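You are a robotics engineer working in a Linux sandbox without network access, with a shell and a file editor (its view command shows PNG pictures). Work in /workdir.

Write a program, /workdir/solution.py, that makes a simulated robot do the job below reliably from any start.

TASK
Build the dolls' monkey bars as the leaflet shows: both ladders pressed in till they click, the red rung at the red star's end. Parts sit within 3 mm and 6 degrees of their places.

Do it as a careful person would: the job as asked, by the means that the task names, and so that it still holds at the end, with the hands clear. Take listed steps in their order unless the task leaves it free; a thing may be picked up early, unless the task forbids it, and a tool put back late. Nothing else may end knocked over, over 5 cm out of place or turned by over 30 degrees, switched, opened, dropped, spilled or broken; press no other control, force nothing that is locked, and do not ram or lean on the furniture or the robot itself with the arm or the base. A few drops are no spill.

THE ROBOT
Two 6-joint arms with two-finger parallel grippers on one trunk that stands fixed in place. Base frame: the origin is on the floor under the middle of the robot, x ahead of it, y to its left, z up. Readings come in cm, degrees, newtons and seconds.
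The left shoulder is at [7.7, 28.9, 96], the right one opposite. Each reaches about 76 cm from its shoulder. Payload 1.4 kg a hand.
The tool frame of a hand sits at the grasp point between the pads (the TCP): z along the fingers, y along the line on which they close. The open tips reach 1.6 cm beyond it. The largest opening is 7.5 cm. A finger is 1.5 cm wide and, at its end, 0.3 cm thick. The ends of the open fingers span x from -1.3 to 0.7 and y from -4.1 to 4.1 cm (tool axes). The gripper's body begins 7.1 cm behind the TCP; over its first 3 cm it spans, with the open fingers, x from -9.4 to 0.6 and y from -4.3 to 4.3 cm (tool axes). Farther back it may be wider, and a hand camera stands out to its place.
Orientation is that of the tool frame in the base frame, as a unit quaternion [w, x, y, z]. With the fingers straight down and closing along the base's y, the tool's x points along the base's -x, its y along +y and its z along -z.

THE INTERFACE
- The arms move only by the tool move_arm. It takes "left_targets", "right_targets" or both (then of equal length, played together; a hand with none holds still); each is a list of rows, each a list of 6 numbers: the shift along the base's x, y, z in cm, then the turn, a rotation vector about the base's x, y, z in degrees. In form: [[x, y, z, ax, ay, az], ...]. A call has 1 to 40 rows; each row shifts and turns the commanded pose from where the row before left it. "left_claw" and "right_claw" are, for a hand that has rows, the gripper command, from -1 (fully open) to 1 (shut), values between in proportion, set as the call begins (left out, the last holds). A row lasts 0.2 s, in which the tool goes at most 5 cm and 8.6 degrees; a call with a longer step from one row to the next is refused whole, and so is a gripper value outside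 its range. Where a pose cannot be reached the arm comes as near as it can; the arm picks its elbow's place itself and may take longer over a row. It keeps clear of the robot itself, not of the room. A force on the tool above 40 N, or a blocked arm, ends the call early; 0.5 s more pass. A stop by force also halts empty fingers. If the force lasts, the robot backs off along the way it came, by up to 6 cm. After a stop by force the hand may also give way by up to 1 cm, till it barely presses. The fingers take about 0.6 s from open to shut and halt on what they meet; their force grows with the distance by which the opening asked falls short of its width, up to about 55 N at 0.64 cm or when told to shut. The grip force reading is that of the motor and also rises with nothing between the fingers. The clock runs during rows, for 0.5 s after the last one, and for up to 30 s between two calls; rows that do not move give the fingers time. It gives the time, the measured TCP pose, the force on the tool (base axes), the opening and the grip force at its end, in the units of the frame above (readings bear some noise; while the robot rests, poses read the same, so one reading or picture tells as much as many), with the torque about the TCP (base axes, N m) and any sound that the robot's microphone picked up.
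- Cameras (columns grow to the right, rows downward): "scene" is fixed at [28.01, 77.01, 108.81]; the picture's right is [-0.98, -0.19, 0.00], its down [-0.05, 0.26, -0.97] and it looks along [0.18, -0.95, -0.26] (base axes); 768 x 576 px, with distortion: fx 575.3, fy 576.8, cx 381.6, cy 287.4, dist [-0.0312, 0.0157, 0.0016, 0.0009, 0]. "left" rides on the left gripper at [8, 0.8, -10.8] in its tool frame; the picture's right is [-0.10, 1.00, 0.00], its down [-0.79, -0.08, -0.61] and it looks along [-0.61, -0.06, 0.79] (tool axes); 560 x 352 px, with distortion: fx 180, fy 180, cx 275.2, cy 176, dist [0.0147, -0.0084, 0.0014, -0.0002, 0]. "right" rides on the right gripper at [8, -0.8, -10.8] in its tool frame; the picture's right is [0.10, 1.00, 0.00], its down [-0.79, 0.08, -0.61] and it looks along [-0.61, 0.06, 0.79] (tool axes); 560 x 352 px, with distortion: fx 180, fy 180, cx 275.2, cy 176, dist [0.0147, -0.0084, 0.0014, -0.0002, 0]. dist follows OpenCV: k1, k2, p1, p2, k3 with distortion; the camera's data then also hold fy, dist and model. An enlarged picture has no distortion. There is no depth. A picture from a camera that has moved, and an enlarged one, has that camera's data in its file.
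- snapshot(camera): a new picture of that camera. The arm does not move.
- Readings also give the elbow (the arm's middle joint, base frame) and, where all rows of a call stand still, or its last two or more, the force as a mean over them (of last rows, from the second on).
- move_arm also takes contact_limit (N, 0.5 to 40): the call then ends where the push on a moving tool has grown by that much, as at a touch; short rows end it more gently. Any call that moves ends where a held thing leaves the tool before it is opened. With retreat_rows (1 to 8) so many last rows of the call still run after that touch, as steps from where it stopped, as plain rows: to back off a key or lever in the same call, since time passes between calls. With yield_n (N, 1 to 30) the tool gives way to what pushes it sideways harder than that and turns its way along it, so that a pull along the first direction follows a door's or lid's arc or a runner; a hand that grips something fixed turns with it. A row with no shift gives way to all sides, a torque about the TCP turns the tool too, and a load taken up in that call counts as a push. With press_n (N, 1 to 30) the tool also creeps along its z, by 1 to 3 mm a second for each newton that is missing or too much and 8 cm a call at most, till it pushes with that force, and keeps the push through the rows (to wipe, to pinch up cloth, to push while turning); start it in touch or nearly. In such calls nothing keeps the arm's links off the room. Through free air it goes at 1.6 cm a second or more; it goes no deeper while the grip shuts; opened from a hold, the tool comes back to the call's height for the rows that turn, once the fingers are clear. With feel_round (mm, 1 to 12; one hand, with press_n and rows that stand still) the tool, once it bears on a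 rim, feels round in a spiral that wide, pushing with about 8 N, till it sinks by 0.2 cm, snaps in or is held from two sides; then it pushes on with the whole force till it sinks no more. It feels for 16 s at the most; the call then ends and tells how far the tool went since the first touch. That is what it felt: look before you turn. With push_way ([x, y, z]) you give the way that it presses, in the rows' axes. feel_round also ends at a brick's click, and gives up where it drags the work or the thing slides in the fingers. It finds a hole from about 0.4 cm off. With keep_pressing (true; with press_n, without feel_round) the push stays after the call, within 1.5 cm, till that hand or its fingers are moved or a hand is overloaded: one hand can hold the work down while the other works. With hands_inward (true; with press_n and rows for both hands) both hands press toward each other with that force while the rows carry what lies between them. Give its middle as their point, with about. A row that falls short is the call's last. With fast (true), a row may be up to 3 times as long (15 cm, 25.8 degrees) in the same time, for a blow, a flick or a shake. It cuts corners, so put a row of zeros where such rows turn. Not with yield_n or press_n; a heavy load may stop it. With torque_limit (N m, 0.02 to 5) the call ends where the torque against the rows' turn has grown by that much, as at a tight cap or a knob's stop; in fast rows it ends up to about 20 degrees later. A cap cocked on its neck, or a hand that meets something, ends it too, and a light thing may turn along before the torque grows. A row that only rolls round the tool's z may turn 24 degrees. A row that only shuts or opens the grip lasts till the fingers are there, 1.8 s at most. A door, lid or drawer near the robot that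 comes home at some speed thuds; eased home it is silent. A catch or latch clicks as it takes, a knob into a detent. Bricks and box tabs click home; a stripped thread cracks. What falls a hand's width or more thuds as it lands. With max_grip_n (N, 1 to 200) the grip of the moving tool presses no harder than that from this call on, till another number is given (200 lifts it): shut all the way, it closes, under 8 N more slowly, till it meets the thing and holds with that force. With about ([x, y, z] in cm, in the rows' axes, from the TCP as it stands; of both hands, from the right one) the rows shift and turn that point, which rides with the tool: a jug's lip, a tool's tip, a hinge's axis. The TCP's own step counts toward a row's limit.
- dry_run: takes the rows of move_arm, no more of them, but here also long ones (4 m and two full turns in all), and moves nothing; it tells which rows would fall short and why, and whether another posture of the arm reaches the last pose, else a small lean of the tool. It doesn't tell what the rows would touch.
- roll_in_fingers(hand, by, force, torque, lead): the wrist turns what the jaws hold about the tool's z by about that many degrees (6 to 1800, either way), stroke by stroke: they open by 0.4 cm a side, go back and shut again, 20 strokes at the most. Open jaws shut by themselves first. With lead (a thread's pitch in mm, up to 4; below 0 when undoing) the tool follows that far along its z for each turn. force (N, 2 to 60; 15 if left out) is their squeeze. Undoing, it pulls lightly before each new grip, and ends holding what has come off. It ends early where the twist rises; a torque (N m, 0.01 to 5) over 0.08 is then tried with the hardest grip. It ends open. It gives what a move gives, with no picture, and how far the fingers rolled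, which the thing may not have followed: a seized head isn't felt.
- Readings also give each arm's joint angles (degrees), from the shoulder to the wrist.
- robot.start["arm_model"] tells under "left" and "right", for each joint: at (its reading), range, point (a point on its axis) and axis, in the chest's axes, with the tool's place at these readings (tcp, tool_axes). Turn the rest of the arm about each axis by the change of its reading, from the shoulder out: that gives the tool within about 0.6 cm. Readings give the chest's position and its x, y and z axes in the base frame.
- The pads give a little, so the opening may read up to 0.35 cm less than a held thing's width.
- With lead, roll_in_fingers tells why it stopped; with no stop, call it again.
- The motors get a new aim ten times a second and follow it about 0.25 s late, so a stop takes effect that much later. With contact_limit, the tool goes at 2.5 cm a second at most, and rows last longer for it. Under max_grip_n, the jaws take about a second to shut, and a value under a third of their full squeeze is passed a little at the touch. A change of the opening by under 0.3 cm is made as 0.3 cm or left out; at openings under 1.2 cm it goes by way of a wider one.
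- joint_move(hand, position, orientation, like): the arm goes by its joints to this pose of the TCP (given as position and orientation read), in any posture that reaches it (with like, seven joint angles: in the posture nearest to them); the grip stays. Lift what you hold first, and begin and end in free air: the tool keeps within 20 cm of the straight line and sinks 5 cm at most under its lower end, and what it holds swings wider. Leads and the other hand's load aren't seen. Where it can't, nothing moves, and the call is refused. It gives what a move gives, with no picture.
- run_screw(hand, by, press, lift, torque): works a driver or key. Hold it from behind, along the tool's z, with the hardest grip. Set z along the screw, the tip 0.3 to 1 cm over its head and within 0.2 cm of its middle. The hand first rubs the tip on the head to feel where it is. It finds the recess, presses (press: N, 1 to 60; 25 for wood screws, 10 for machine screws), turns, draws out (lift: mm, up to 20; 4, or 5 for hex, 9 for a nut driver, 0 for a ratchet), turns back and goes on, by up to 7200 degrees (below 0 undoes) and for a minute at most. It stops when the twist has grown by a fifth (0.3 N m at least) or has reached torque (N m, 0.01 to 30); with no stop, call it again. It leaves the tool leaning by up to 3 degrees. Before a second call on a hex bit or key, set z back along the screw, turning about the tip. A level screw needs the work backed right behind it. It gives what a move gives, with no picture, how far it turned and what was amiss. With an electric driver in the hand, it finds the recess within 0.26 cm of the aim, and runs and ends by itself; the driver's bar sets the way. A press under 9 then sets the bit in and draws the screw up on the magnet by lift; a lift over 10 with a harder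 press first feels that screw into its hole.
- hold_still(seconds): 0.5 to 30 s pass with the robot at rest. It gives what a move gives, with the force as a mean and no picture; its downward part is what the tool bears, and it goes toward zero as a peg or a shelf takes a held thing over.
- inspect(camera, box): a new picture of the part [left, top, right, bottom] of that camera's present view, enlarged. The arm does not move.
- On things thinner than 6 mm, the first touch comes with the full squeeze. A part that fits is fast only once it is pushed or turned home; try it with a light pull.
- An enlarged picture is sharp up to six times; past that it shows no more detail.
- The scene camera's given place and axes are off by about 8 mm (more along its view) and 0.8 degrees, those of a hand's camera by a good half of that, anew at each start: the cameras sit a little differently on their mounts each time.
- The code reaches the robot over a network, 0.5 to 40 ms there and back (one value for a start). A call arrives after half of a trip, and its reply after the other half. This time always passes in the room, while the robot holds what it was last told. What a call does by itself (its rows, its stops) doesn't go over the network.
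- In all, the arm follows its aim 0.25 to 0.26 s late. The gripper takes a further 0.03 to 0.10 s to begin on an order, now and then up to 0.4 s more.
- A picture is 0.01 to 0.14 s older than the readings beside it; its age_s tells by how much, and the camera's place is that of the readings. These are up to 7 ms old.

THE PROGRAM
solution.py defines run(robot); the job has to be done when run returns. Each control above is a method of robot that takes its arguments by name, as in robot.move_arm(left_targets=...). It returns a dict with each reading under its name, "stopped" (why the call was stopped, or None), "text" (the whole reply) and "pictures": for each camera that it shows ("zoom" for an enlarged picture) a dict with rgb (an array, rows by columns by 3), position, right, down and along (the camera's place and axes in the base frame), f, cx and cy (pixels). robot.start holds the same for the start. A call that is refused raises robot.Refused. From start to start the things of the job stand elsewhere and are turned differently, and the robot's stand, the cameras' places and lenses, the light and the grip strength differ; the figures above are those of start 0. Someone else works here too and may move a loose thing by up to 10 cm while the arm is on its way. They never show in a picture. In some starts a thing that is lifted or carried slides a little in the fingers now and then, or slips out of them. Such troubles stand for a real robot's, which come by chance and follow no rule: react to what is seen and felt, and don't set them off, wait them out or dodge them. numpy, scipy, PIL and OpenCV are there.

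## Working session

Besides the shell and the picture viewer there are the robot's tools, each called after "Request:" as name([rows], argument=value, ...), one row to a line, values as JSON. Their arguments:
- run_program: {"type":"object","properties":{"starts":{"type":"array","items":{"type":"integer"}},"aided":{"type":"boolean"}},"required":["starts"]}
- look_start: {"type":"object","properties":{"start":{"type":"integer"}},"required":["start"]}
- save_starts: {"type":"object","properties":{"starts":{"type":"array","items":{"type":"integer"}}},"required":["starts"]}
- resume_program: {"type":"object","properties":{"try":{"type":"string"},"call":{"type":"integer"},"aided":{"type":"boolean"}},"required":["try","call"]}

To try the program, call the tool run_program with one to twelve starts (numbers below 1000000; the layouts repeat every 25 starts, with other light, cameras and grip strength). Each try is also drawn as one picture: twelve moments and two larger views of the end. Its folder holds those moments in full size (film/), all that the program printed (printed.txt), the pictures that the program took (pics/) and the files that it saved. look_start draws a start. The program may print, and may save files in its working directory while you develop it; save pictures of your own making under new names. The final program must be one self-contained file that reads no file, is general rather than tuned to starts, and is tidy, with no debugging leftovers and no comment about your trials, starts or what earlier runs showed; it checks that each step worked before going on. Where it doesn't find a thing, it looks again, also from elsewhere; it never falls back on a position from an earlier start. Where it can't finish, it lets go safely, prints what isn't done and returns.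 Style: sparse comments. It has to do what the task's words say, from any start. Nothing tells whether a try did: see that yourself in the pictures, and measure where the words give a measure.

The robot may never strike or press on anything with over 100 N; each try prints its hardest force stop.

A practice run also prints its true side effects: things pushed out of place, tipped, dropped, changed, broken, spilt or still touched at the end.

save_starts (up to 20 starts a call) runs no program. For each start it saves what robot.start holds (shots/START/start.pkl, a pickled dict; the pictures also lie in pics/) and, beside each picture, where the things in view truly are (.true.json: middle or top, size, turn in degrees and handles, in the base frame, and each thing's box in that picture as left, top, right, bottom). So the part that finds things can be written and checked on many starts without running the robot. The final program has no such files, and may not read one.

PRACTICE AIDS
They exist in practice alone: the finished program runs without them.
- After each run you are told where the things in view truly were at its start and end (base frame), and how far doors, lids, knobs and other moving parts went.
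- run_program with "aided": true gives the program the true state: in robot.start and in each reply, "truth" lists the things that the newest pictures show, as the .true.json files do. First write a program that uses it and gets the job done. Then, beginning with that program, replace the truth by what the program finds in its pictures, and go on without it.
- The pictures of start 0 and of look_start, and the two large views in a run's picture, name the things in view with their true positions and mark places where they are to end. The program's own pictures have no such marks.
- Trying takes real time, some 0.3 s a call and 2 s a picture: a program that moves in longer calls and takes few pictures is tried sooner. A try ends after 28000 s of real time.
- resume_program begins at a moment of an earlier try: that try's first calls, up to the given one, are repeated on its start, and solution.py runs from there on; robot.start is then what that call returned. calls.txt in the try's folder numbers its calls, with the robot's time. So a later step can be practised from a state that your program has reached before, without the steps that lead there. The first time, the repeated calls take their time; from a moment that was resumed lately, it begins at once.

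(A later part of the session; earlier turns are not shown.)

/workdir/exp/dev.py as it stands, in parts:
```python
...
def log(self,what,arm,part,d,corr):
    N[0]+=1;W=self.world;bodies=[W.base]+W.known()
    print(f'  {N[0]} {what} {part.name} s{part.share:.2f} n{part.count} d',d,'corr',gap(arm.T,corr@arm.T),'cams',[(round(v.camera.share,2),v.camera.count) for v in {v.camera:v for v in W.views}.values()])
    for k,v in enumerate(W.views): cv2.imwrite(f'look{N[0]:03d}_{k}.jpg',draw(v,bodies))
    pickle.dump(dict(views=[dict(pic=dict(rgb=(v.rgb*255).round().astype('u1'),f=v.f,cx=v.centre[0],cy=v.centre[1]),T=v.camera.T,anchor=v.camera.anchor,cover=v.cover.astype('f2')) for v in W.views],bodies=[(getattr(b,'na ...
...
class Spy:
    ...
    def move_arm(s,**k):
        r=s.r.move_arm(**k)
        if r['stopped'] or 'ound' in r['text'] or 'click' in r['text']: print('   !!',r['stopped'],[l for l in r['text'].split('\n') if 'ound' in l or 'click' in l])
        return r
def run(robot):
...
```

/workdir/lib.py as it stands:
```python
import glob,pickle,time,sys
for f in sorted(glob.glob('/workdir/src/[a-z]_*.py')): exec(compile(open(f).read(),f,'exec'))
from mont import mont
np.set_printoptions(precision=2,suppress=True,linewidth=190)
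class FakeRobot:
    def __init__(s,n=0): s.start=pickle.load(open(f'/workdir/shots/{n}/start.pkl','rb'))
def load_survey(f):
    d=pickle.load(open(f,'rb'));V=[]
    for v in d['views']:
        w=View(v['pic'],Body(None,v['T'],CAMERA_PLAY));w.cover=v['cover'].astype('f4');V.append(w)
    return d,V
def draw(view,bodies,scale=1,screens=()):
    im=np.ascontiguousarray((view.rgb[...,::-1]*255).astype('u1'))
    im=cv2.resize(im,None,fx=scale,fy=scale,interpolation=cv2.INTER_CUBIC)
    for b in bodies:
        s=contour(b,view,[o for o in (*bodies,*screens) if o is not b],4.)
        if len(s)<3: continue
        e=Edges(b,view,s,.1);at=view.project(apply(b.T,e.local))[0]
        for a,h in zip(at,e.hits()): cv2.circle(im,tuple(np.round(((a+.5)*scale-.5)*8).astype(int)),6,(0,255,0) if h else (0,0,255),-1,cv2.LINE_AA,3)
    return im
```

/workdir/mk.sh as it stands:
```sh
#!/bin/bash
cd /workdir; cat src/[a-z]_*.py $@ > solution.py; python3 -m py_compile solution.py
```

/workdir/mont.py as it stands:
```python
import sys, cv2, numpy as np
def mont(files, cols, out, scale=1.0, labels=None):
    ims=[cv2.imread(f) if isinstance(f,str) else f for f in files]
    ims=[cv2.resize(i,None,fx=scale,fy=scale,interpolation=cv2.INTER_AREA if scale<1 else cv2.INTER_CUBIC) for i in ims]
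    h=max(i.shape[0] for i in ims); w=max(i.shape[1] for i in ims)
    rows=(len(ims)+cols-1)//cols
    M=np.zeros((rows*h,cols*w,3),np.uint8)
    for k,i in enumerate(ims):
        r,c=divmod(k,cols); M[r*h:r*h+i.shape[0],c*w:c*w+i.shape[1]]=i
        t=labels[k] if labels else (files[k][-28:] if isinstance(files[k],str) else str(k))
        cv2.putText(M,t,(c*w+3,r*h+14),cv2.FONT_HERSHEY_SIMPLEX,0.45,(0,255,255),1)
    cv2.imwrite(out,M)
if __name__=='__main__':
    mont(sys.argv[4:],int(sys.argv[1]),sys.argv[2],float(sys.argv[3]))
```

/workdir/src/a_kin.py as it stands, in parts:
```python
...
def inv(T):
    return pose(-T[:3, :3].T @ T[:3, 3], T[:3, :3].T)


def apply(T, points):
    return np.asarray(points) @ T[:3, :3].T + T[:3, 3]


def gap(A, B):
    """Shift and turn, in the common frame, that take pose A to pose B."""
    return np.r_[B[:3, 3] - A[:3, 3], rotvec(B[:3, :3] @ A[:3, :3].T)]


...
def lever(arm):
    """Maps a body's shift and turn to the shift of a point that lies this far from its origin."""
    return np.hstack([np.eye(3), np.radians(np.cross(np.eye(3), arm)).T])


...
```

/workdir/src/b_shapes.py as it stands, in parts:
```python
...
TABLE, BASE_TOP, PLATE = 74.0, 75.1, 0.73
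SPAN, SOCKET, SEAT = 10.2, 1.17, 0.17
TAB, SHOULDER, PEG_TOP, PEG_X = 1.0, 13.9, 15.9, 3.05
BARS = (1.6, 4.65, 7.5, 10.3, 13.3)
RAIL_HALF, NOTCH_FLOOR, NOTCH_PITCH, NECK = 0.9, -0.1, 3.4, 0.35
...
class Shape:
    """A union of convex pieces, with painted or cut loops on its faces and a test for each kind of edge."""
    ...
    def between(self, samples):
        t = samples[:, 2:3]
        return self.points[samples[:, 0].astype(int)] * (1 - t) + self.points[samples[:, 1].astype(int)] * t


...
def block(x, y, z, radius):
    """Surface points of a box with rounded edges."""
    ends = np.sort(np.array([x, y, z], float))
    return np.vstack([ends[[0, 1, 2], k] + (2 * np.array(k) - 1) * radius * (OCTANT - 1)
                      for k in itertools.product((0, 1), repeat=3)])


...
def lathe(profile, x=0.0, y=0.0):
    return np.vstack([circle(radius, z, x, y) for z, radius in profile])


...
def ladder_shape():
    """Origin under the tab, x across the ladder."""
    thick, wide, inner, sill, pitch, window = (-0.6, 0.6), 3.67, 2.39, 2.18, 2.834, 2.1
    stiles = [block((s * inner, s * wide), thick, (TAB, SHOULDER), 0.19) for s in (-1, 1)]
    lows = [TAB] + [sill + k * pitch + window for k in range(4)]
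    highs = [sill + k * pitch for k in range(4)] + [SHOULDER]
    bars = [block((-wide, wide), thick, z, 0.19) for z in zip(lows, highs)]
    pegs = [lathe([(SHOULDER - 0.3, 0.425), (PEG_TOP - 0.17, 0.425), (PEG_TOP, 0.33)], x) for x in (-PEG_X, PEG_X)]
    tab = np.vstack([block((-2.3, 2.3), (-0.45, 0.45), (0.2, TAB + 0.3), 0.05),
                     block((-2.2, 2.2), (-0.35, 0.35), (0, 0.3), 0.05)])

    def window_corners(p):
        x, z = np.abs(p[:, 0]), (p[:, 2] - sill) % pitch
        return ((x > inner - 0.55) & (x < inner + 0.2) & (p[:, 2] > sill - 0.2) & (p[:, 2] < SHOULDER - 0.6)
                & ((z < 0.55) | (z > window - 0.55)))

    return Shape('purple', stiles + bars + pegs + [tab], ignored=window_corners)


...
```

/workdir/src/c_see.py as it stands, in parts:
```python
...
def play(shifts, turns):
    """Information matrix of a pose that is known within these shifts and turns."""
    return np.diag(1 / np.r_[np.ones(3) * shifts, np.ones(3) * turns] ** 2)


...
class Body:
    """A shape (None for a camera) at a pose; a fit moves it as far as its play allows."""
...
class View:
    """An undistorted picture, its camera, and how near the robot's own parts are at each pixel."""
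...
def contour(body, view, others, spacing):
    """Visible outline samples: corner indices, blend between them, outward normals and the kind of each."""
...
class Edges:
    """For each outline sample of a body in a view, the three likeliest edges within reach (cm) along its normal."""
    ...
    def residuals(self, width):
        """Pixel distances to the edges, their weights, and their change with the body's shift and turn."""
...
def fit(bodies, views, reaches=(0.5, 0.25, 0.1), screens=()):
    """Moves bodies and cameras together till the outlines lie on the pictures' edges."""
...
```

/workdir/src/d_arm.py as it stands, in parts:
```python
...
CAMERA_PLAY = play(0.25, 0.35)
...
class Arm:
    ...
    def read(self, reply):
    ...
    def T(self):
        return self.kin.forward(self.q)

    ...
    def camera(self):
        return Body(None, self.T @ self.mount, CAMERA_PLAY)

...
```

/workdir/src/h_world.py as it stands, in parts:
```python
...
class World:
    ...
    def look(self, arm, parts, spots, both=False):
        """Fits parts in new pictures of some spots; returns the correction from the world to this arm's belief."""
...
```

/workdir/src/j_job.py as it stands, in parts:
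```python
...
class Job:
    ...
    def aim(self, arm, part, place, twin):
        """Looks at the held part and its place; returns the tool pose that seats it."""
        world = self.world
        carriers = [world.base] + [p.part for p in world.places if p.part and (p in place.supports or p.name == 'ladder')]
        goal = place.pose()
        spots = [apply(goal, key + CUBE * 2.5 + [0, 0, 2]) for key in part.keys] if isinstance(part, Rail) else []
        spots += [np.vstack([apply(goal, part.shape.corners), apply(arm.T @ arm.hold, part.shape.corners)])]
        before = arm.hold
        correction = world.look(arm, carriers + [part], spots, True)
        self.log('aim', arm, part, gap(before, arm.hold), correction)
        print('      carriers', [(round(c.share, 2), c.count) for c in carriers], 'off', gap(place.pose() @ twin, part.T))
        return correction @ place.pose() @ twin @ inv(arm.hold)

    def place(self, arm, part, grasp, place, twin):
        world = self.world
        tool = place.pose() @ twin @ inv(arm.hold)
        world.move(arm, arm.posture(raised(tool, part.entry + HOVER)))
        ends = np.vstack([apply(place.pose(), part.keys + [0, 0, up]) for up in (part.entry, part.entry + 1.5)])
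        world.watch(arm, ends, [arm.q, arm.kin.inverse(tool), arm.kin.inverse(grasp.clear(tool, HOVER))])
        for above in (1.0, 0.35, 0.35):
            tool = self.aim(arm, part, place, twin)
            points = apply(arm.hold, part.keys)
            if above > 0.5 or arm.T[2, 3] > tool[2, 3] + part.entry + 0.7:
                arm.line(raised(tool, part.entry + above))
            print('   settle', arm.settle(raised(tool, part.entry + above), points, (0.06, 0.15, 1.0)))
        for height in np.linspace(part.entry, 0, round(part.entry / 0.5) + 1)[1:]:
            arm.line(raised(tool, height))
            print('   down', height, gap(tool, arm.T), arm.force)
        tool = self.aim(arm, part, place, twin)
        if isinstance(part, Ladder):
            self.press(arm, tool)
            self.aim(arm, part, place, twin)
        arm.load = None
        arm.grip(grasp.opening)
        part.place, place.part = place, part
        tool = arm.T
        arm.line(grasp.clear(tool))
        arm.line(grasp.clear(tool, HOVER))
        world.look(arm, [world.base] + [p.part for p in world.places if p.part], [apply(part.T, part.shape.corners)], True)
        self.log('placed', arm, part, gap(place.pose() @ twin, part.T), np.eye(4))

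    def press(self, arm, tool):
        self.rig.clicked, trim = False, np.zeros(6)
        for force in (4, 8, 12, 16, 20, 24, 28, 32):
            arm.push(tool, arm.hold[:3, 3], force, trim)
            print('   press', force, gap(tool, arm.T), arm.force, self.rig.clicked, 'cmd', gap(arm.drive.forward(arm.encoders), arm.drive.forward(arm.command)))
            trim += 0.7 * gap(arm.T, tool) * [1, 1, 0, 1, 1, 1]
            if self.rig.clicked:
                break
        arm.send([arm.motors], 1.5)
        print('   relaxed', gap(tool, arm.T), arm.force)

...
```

Request:
run_program(starts=[0])

```text
start 0: the program ran to its end; ended at 133 s after 132 calls; force stops 0; side effects: mb ladder0 is still touched; picture: runs/016_start0/film.png
truly, at the start (base frame, cm): notched rail middle [35.9, 15.1, 74.9], turned -27.0 degrees; notched rail middle [29.8, -11.3, 74.9], turned -125.0 degrees; red rung middle [54.9, -34.9, 75.6], turned -100.0 degrees; orange rung middle [57.1, -22.0, 75.6], turned -100.0 degrees; yellow rung middle [54.1, -39.4, 75.6], turned -100.0 degrees; green rung middle [56.3, -26.3, 75.6], turned -100.0 degrees; blue rung middle [55.6, -30.7, 75.6], turned -100.0 degrees; end ladder middle [65.6, 28.4, 82.6], turned -120.0 degrees; end ladder middle [62.2, 22.5, 82.6], turned -120.0 degrees; ladder holder middle [63.9, 25.4, 74.9], turned -120.0 degrees; rung holder middle [55.6, -30.6, 75.0], turned -100.0 degrees
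truly, at the end (base frame, cm): notched rail middle [35.9, 15.1, 74.9], turned -27.0 degrees; notched rail middle [29.8, -11.3, 74.9], turned -125.0 degrees; red rung middle [54.9, -34.9, 75.6], turned -100.0 degrees; orange rung middle [57.1, -22.0, 75.6], turned -100.0 degrees; yellow rung middle [54.1, -39.4, 75.6], turned -100.0 degrees; green rung middle [56.3, -26.3, 75.6], turned -100.0 degrees; blue rung middle [55.6, -30.7, 75.6], turned -100.0 degrees; end ladder middle [46.4, 0.2, 91.1], turned -90.0 degrees; end ladder middle [62.1, 22.4, 82.6], turned -120.0 degrees; rung holder middle [55.6, -30.6, 75.0], turned -100.0 degrees; monkey bars leaflet middle [77.9, -10.6, 87.3], turned -104.0 degrees; ladder holder middle [63.7, 25.3, 74.9], turned -120.0 degrees
try ladder [63.16 22.41 74.44] 150 0 2 0.79 579
   try rail [36.22 14.8  74.89] 152 0 1 0.98 417
   try rail [ 30.06 -11.4   74.9 ] 55 1 1 0.98 362
   try red rung [ 54.87 -35.06  75.67] 170 1 2 0.89 204
   try orange rung [ 57.17 -22.26  75.63] 170 1 2 0.91 178
   try yellow rung [ 54.   -39.42  75.75] 170 1 2 0.92 221
   try green rung [ 56.35 -26.54  75.69] 170 0 2 0.84 173
   try blue rung [ 55.7  -30.94  75.59] 170 0 2 0.76 163
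  1 pick look ladder s0.79 n175 d [-0.2  -0.2   0.07  0.44 -0.09  0.25] corr [-0.03 -0.03  0.06 -0.01 -0.03 -0.02] cams [(np.float64(0.79), 175)]
  2 pick look ladder s0.78 n180 d [-0.2  -0.07  0.11 -0.24  0.15 -1.57] corr [-0.03 -0.01  0.08 -0.03 -0.03 -0.03] cams [(np.float64(0.78), 180)]
   at grasp [ 0.02 -0.06 -0.05  0.03  0.51  0.05]
   closed 1.12 [ 0.03 -0.07 -0.03  0.05  0.45  0.01]
  3 lifted ladder s0.81 n88 d [-0.07  0.17 -0.47 -0.35  0.54  1.44] corr [0. 0. 0. 0. 0. 0.] cams [(np.float64(0.81), 88)]
no (9, -18, 8)
dict_keys(['stopped', 'text', 't', 'left_position', 'left_orientation', 'left_wrist_force', 'left_mean force', 'left_wrist_torque', 'left_gripper_width', 'left_grip_force', 'left_joint angles', 'left_elbow', 'right_position', 'right_orientation', 'right_wrist_force', 'right_mean force', 'right_wrist_torque', 'right_gripper_width', 'right_grip_force', 'right_joint angles', 'right_elbow', 'chest position', 'chest axes', 'pictures'])
t: 133.3
left_position: [45.97, 0.08, 90.27]
left_orientation: [0.561, -0.021, 0.827, -0.018]
left_wrist_force: [0.4, 0.4, 1.9]
left_mean force: [0.43, 0.43, 0.89]
left_wrist_torque: [0.03, 0.04, -0.03]
left_gripper_width: 1.1
left_grip_force: 55.3
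left_joint angles: [48.6, 25.3, 0.0, 116.6, -21.1, 133.9, 25.7]
left_elbow: [14.81, 20.01, 119.91]
right_position: [46.06, -10.34, 88.71]
right_orientation: [-0.421, 0.535, -0.532, -0.504]
right_wrist_force: [-1.6, 0.8, 1.0]
right_mean force: [-2.06, 0.8, 0.94]
right_wrist_torque: [-0.06, 0.02, 0.01]
right_gripper_width: 0.25
right_grip_force: 0.1
right_joint angles: [5.3, 43.4, 0.0, 90.0, 46.4, 7.9, -84.8]
right_elbow: [25.99, -28.08, 115.19]
chest position: [0.0, -0.0, 96.0]
chest axes: [[1.0, 0.0, 0.0], [0.0, 1.0, 0.0], [0.0, 0.0, 1.0]]
time 116.06590294837952
ladder [46.55 -0.17 90.92];ladder [63.16 22.39 82.39];rail [36.22 14.8  74.89];rail [ 30.06 -11.4   74.9 ];red rung [ 54.87 -35.06  75.67];orange rung [ 57.17 -22.26  75.63];yellow rung [ 54.   -39.42  75.75];green rung [ 56.35 -26.54  75.69];blue rung [ 55.7  -30.94  75.59];
```

```bash
cd /workdir && cat > t2.py <<'EOF'
exec(open('lib.py').read())
d=pickle.load(open('runs/016_start0/lad.pkl','rb'))
mont([v['pic']['rgb'][...,::-1].copy() for S in d['S'][:4] for v in S],3,'v/a.png')
print(len(d['S']),d['T'])
EOF
python3 t2.py
```

```text
6 [[-1.   -0.01  0.01 46.45]
 [ 0.01 -1.   -0.02  0.  ]
 [ 0.01 -0.02  1.   82.97]
 [ 0.    0.    0.    1.  ]]
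```

View /workdir/v/a.png

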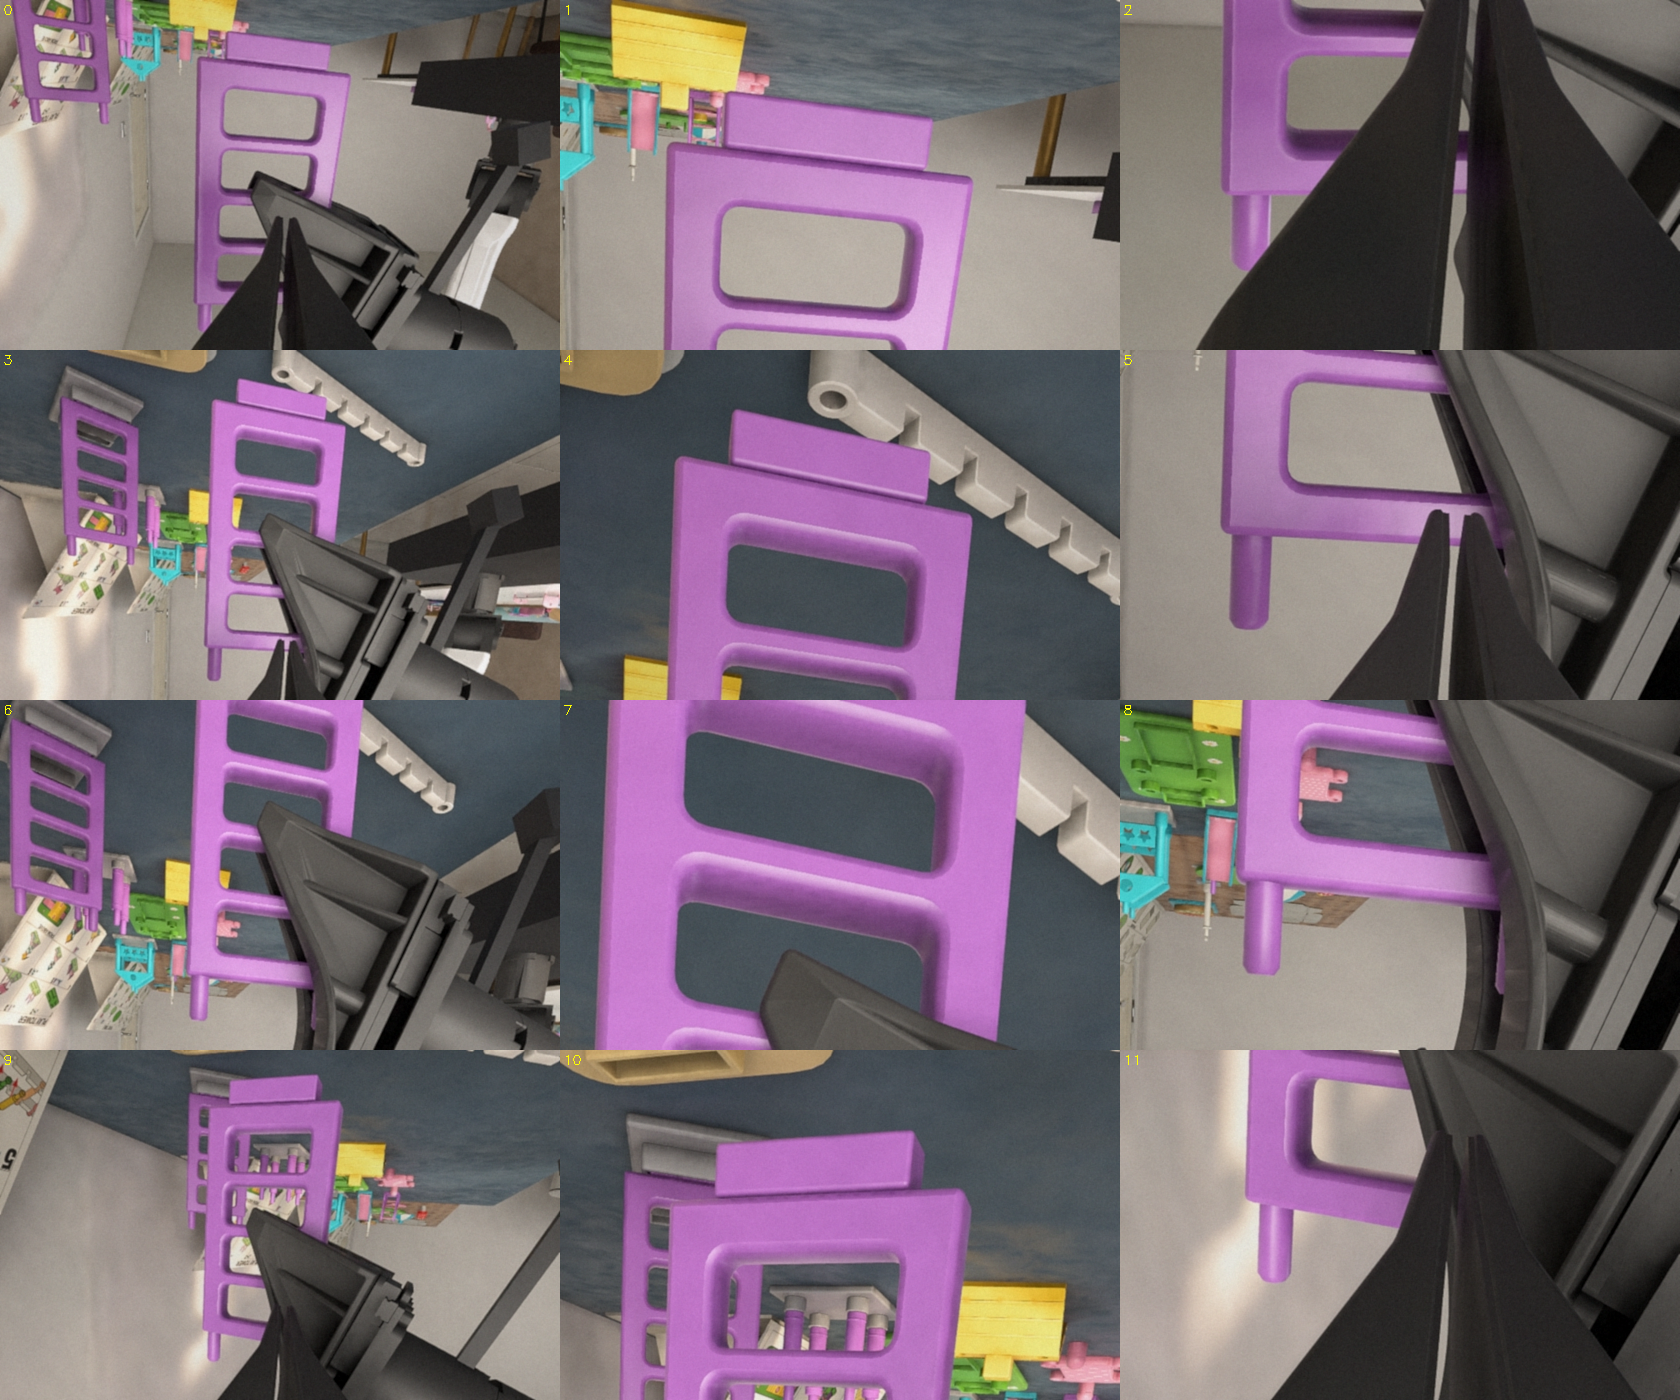

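```bash
cd /workdir && cat >> lib.py <<'EOF'
def mkviews(L,freedom=None,key='T'):
    cams={};V=[]
    for v in L:
        c=cams.setdefault(v[key].tobytes(),Body(None,v[key],CAMERA_PLAY if freedom is None else freedom))
        w=View(v['pic'],c);w.cover=v['cover'].astype('f4');V.append(w)
    return V
def refit(make,P,free,scenes,rounds=(0.4,0.25,0.15,0.1,0.1,0.1)):
    "scenes: list of (bodies to reshape, other bodies, views)"
    P=dict(P)
    for reach in rounds:
        sh=make(**P);ds=[make(**{**P,k:P[k]+.01}) for k in free];n=len(free);H=np.eye(n)/.3**2;g=np.zeros(n)
        for bodies,others,views in scenes:
            for b in bodies: b.shape=sh
            allb=bodies+others;fit(allb,views,(reach,))
            nodes=allb+list(dict.fromkeys(v.camera for v in views));N=6*len(nodes)+n;I=np.zeros((N,N));p=np.zeros(N)
            sl={x:np.arange(6*k,6*k+6)+n for k,x in enumerate(nodes)}
            for x,at in sl.items(): I[np.ix_(at,at)]=x.freedom;p[at]=x.freedom@gap(x.T,x.anchor)
            for b in allb:
              for v in views:
                s=contour(b,v,[o for o in allb if o is not b],4.)
                if len(s)<3: continue
                e=Edges(b,v,s,reach);w=max(e.reach*.4,e.grain);off,wt,J=e.residuals(w)
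                Js=np.array([(J[:,:3]*((d.between(s)-e.local)@b.T[:3,:3].T)).sum(1)/.01 for d in ds]).T if b in bodies else np.zeros((len(s),n))
                car=np.vstack([lever(b.T[:3,3]-v.camera.T[:3,3]),np.eye(6)[3:]]);A=np.hstack([Js,J,-J@car]);at=np.r_[np.arange(n),sl[b],sl[v.camera]]
                wt=wt/(1.5*w)**2;I[np.ix_(at,at)]+=A.T@(A*wt[:,None]);p[at]+=A.T@(off*wt)
            K=I[:n,n:]@np.linalg.inv(I[n:,n:]);H+=I[:n,:n]-K@I[n:,:n];g+=p[:n]-K@p[n:]
        st=np.linalg.solve(H,g)
        for k,x in zip(free,st): P[k]+=x
        print(reach,' '.join(f'{k}={P[k]:.3f}' for k in free),'share',np.array([b.share for s in scenes for b in s[0]]))
    print('sd',np.sqrt(np.diag(np.linalg.inv(H))).round(3).tolist())
    return P
EOF
cat > t2.py <<'EOF'
exec(open('lib.py').read())
d=pickle.load(open('runs/016_start0/lad.pkl','rb'))
def make(th,wide,inner,sill,pitch,window,TAB,SH,pr,PX,tw,tt,r,TOP,rw,pc):
    thick=(-th,th)
    stiles = [block((s * inner, s * wide), thick, (TAB, SH), r) for s in (-1, 1)]
    lows = [TAB] + [sill + k * pitch + window for k in range(4)]
    highs = [sill + k * pitch for k in range(4)] + [SH]
    bars = [block((-wide, wide), thick, z, r) for z in zip(lows, highs)]
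    pegs = [lathe([(SH - 0.3, pr), (TOP - 0.17, pr), (TOP, pr-pc)], x) for x in (-PX, PX)]
    tab = block((-tw, tw), (-tt, tt), (0, TAB + 0.3), rw)
    def window_corners(p):
        x, z = np.abs(p[:, 0]), (p[:, 2] - sill) % pitch
        return ((x > inner - 0.55) & (x < inner + 0.2) & (p[:, 2] > sill - 0.2) & (p[:, 2] < SH - 0.6)
                & ((z < 0.55) | (z > window - 0.55)))
    return Shape('purple', stiles + bars + pegs + [tab], ignored=window_corners)
P=dict(th=.6,wide=3.6,inner=2.35,sill=2.4,pitch=2.78,window=2.06,TAB=1.2,SH=13.9,pr=.42,PX=3.0,tw=2.4,tt=.58,r=.17,TOP=15.9,rw=.08,pc=.1)
V=mkviews([v for S in d['S'] for v in S]);b=Body(make(**P),d['T'],play(.6,3))
fit([b],V,(.8,.5))
P=refit(make,P,[k for k in P if k!='TOP'],[([b],[],V)]);print(apply(b.T,b.shape.middle),[gap(v.camera.anchor,v.camera.T) for v in V[::3]])
mont([draw(V[k],[b]) for k in(0,1,4,5,8,9,10,15,16)],3,'v/a.png')
EOF
python3 t2.py
```

```text
0.4 th=0.570 wide=3.645 inner=2.353 sill=2.326 pitch=2.798 window=2.108 TAB=1.141 SH=13.906 pr=0.411 PX=2.998 tw=2.399 tt=0.589 r=0.168 rw=0.118 pc=0.116 share [0.8]
0.25 th=0.574 wide=3.648 inner=2.353 sill=2.317 pitch=2.800 window=2.108 TAB=1.127 SH=13.904 pr=0.411 PX=2.997 tw=2.396 tt=0.595 r=0.176 rw=0.113 pc=0.113 share [0.94]
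0.15 th=0.581 wide=3.649 inner=2.353 sill=2.317 pitch=2.800 window=2.107 TAB=1.124 SH=13.907 pr=0.411 PX=2.997 tw=2.398 tt=0.600 r=0.185 rw=0.119 pc=0.110 share [0.94]
0.1 th=0.585 wide=3.648 inner=2.352 sill=2.318 pitch=2.800 window=2.107 TAB=1.124 SH=13.909 pr=0.411 PX=2.997 tw=2.400 tt=0.603 r=0.190 rw=0.127 pc=0.109 share [0.94]
0.1 th=0.586 wide=3.648 inner=2.352 sill=2.319 pitch=2.800 window=2.106 TAB=1.124 SH=13.909 pr=0.411 PX=2.997 tw=2.401 tt=0.605 r=0.192 rw=0.130 pc=0.109 share [0.94]
0.1 th=0.587 wide=3.648 inner=2.352 sill=2.319 pitch=2.799 window=2.106 TAB=1.124 SH=13.909 pr=0.411 PX=2.997 tw=2.401 tt=0.606 r=0.192 rw=0.131 pc=0.109 share [0.94]
sd [0.012, 0.006, 0.006, 0.008, 0.004, 0.007, 0.008, 0.017, 0.004, 0.008, 0.008, 0.013, 0.015, 0.028, 0.032]
[46.74 -0.12 90.99] [array([ 0.  ,  0.01,  0.04, -0.18,  0.05,  0.01]), array([-0.05, -0.02, -0.09,  0.02, -0.03, -0.04]), array([ 0.01,  0.01,  0.02, -0.24, -0.12,  0.09]), array([-0.06, -0.06, -0.04,  0.16,  0.14, -0.08]), array([-0.03,  0.06, -0.  , -0.09,  0.03, -0.02]), array([ 0.07,  0.02,  0.06,  0.27, -0.05,  0.12])]
```

View /workdir/v/a.png

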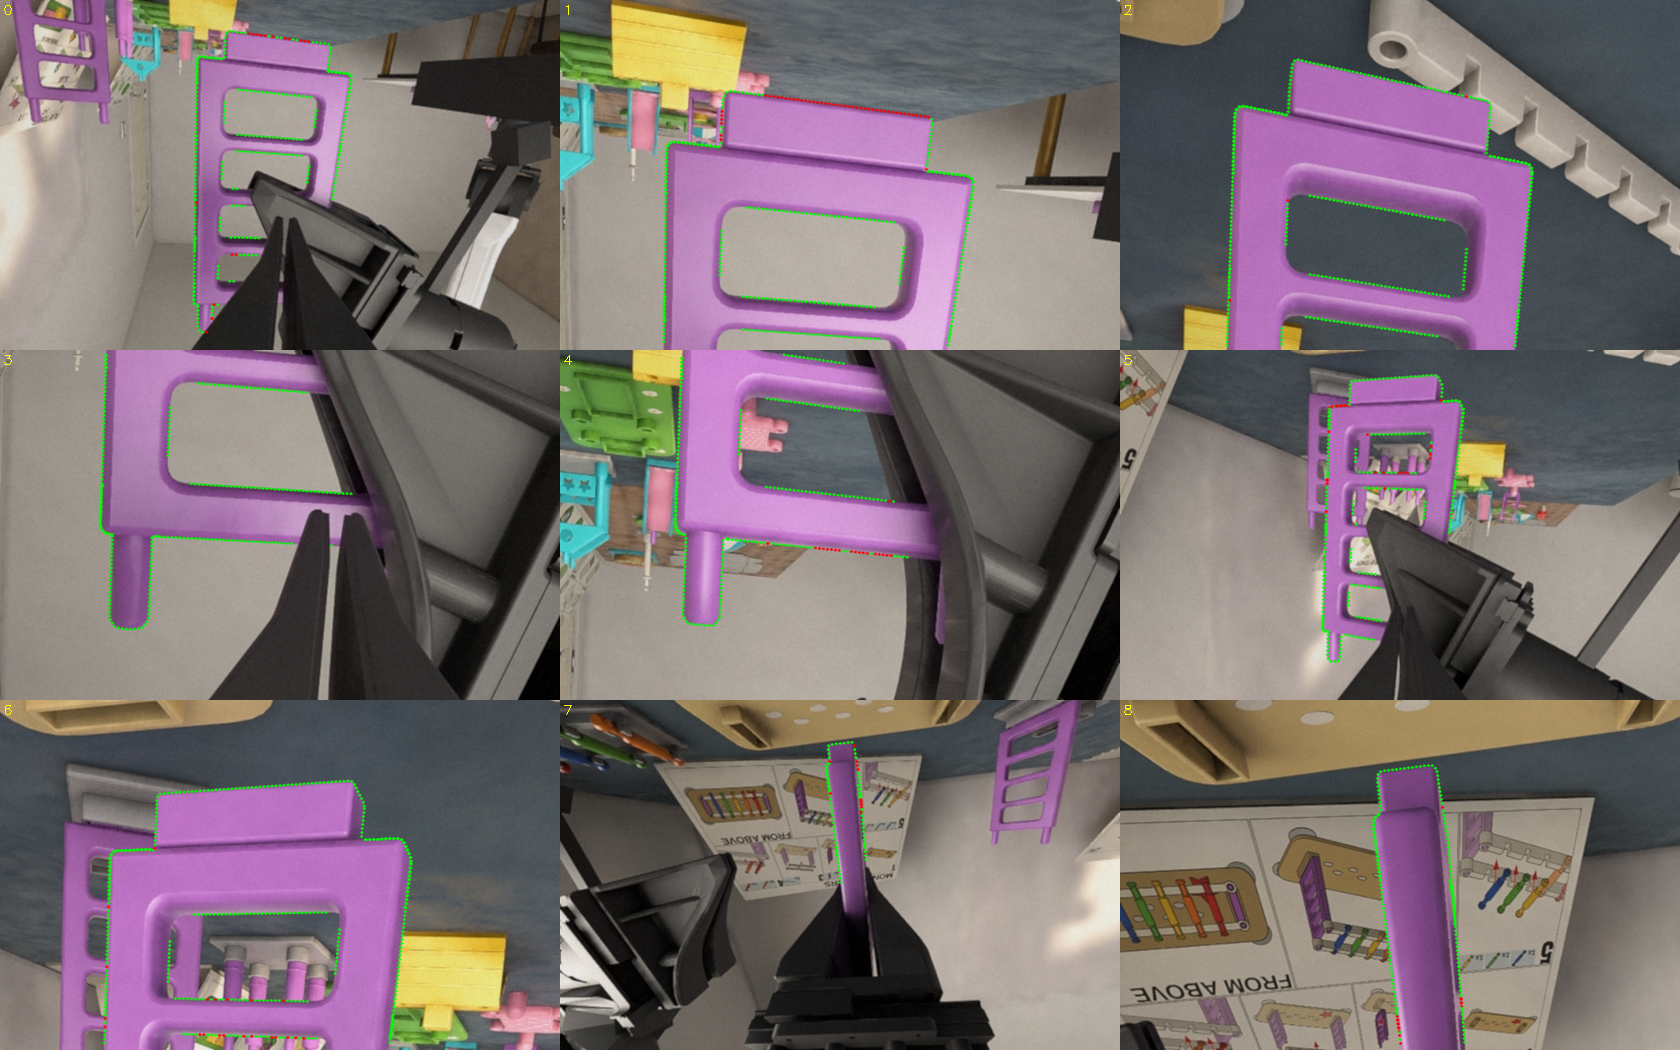

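```bash
cd /workdir && python3 - <<'EOF'
s=open('src/b_shapes.py').read()
s=s.replace("TAB, SHOULDER, PEG_TOP, PEG_X = 1.0, 13.9, 15.9, 3.05","TAB, SHOULDER, PEG_TOP, PEG_X = 1.12, 13.9, 15.9, 3.0")
s=s.replace("BARS = (1.6, 4.65, 7.5, 10.3, 13.3)","BARS = (1.7, 4.77, 7.57, 10.37, 13.37)")
s=s.replace("SEAT = 10.2, 1.17, 0.17","SEAT = 10.2, 1.17, 0.05")
s=s.replace("(-0.6, 0.6), 3.67, 2.39, 2.18, 2.834, 2.1","(-0.59, 0.59), 3.65, 2.35, 2.32, 2.8, 2.1")
s=s.replace("[(SHOULDER - 0.3, 0.425), (PEG_TOP - 0.17, 0.425), (PEG_TOP, 0.33)]","[(SHOULDER - 0.3, 0.41), (PEG_TOP - 0.17, 0.41), (PEG_TOP, 0.3)]")
s=s.replace("""    tab = np.vstack([block((-2.3, 2.3), (-0.45, 0.45), (0.2, TAB + 0.3), 0.05),
                     block((-2.2, 2.2), (-0.35, 0.35), (0, 0.3), 0.05)])
""","""    tab = block((-2.4, 2.4), (-0.6, 0.6), (0, TAB + 0.3), 0.12)
""")
open('src/b_shapes.py','w').write(s)
s=open('exp/dev.py').read()
s=s.replace("""        if r['stopped'] or 'ound' in r['text'] or 'click' in r['text']: print('   !!',r['stopped'],[l for l in r['text'].split('\\n') if 'ound' in l or 'click' in l])""",
"""        odd=[l for l in r['text'].split('\\n') if not l.startswith(('t:','left_','right_','chest'))]
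        if r['stopped'] or odd: print('   !!',r['stopped'],odd,[k for k in r if not k.startswith(('t','left_','right_','chest','pictures','stopped'))])""")
s=s.replace("(round(v.camera.share,2),v.camera.count)","f'{v.camera.share:.2f}/{v.camera.count}'")
open('exp/dev.py','w').write(s)
s=open('src/j_job.py').read()
s=s.replace("[(round(c.share, 2), c.count) for c in carriers]","[f'{c.share:.2f}/{c.count}' for c in carriers]")
s=s.replace("self.press(arm, tool)\n","self.press(arm, tool, lambda: self.aim(arm, part, place, twin))\n").replace("def press(self, arm, tool):","def press(self, arm, tool, look):")
s=s.replace("(4, 8, 12, 16, 20, 24, 28, 32)","(3, 6, 9, 12, 15, 18, 21)").replace("            trim += 0.7","            look()\n            trim += 0.7")
open('src/j_job.py','w').write(s)
EOF
./mk.sh exp/dev.py
```

```text
(no output)
```

Request:
run_program(starts=[0])

```text
start 0: the program ran to its end; ended at 573 s after 583 calls; force stops 0; side effects: none; picture: runs/017_start0/film.png
truly, at the start (base frame, cm): notched rail middle [35.9, 15.1, 74.9], turned -27.0 degrees; notched rail middle [29.8, -11.3, 74.9], turned -125.0 degrees; red rung middle [54.9, -34.9, 75.6], turned -100.0 degrees; orange rung middle [57.1, -22.0, 75.6], turned -100.0 degrees; yellow rung middle [54.1, -39.4, 75.6], turned -100.0 degrees; green rung middle [56.3, -26.3, 75.6], turned -100.0 degrees; blue rung middle [55.6, -30.7, 75.6], turned -100.0 degrees; end ladder middle [65.6, 28.4, 82.6], turned -120.0 degrees; end ladder middle [62.2, 22.5, 82.6], turned -120.0 degrees; ladder holder middle [63.9, 25.4, 74.9], turned -120.0 degrees; rung holder middle [55.6, -30.6, 75.0], turned -100.0 degrees
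truly, at the end (base frame, cm): notched rail middle [59.8, 0.1, 90.1], turned -90.0 degrees; notched rail middle [53.8, 0.0, 90.1], turned -90.0 degrees; red rung middle [56.9, 6.9, 90.4], turned -89.0 degrees; orange rung middle [56.9, 3.4, 90.4], turned -89.0 degrees; yellow rung middle [56.8, 0.0, 90.4], turned -89.0 degrees; green rung middle [56.8, -3.3, 90.4], turned -89.0 degrees; blue rung middle [56.8, -6.7, 90.4], turned -89.0 degrees; end ladder middle [56.8, -10.2, 83.2], turned -89.0 degrees; end ladder middle [56.8, 10.2, 83.2], turned -90.0 degrees; tower roof middle [50.3, 53.5, 76.9], turned -93.0 degrees; rung holder middle [55.6, -30.8, 75.0], turned -100.0 degrees; tower post middle [62.0, 50.0, 79.2], turned -90.0 degrees
e ["right joints allow a turn about the tool's z of: [90.0, -150.0]"] ["right joints allow a turn about the tool's z of"]
   !! None ["right joints allow a turn about the tool's z of: [90.0, -150.0]"] ["right joints allow a turn about the tool's z of"]
   !! None ["right joints allow a turn about the tool's z of: [90.0, -150.0]"] ["right joints allow a turn about the tool's z of"]
   !! None ["right joints allow a turn about the tool's z of: [90.0, -150.0]"] ["right joints allow a turn about the tool's z of"]
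   settle 0.3614582605348633
  86 aim blue rung s0.46 n117 d [0. 0. 0. 0. 0. 0.] corr [ 0.02 -0.04  0.05  0.01  0.07  0.01] cams ['0.88/566', '0.67/234']
      carriers ['0.00/0', '0.88/97', '0.00/0', '0.89/221', '0.96/365'] off [0.02 0.09 1.37 0.14 0.12 0.79]
   settle 0.6197461752486079
   !! None ["right joints allow a turn about the tool's z of: [90.0, -150.0]"] ["right joints allow a turn about the tool's z of"]
   down 0.5 [-0.06 -0.03  0.03 -0.26  0.17  0.15] [1.3 1.1 1.9]
   !! None ["right joints allow a turn about the tool's z of: [90.0, -150.0]"] ["right joints allow a turn about the tool's z of"]
   down 0.0 [ 0.12 -0.01 -0.04 -0.1  -0.31 -0.11] [2.5 2.2 4.1]
  87 aim blue rung s0.58 n72 d [0. 0. 0. 0. 0. 0.] corr [ 0.04 -0.03  0.02  0.04  0.02  0.02] cams ['0.92/553', '0.87/237']
      carriers ['0.00/0', '0.95/100', '0.00/0', '0.96/244', '0.96/374'] off [ 0.11 -0.01 -0.03 -0.13 -0.19 -0.29]
   !! None ["right joints allow a turn about the tool's z of: [90.0, -150.0]"] ["right joints allow a turn about the tool's z of"]
   !! None ["right joints allow a turn about the tool's z of: [90.0, -150.0]"] ["right joints allow a turn about the tool's z of"]
   !! None ["right joints allow a turn about the tool's z of: [90.0, -150.0]"] ["right joints allow a turn about the tool's z of"]
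  88 placed blue rung s0.66 n116 d [ 0.12  0.01 -0.08 -0.12 -0.39 -0.05] corr [0. 0. 0. 0. 0. 0.] cams ['0.90/849', '0.86/511']
   !! None ["left joints allow a turn about the tool's z of: [110.0, -140.0]"] ["left joints allow a turn about the tool's z of"]
   !! None ["right joints allow a turn about the tool's z of: [140.0, -110.0]"] ["right joints allow a turn about the tool's z of"]
time 516.7033379077911
ladder [ 56.96 -10.59  83.26];ladder [57.29  9.84 83.25];rail [60.07 -0.27 90.08];rail [54.02 -0.31 90.09];red rung [57.34  6.43 90.35];orange rung [57.29  3.04 90.3 ];yellow rung [57.09 -0.35 90.32];green rung [57.07 -3.71 90.33];blue rung [57.12 -7.08 90.27];
```

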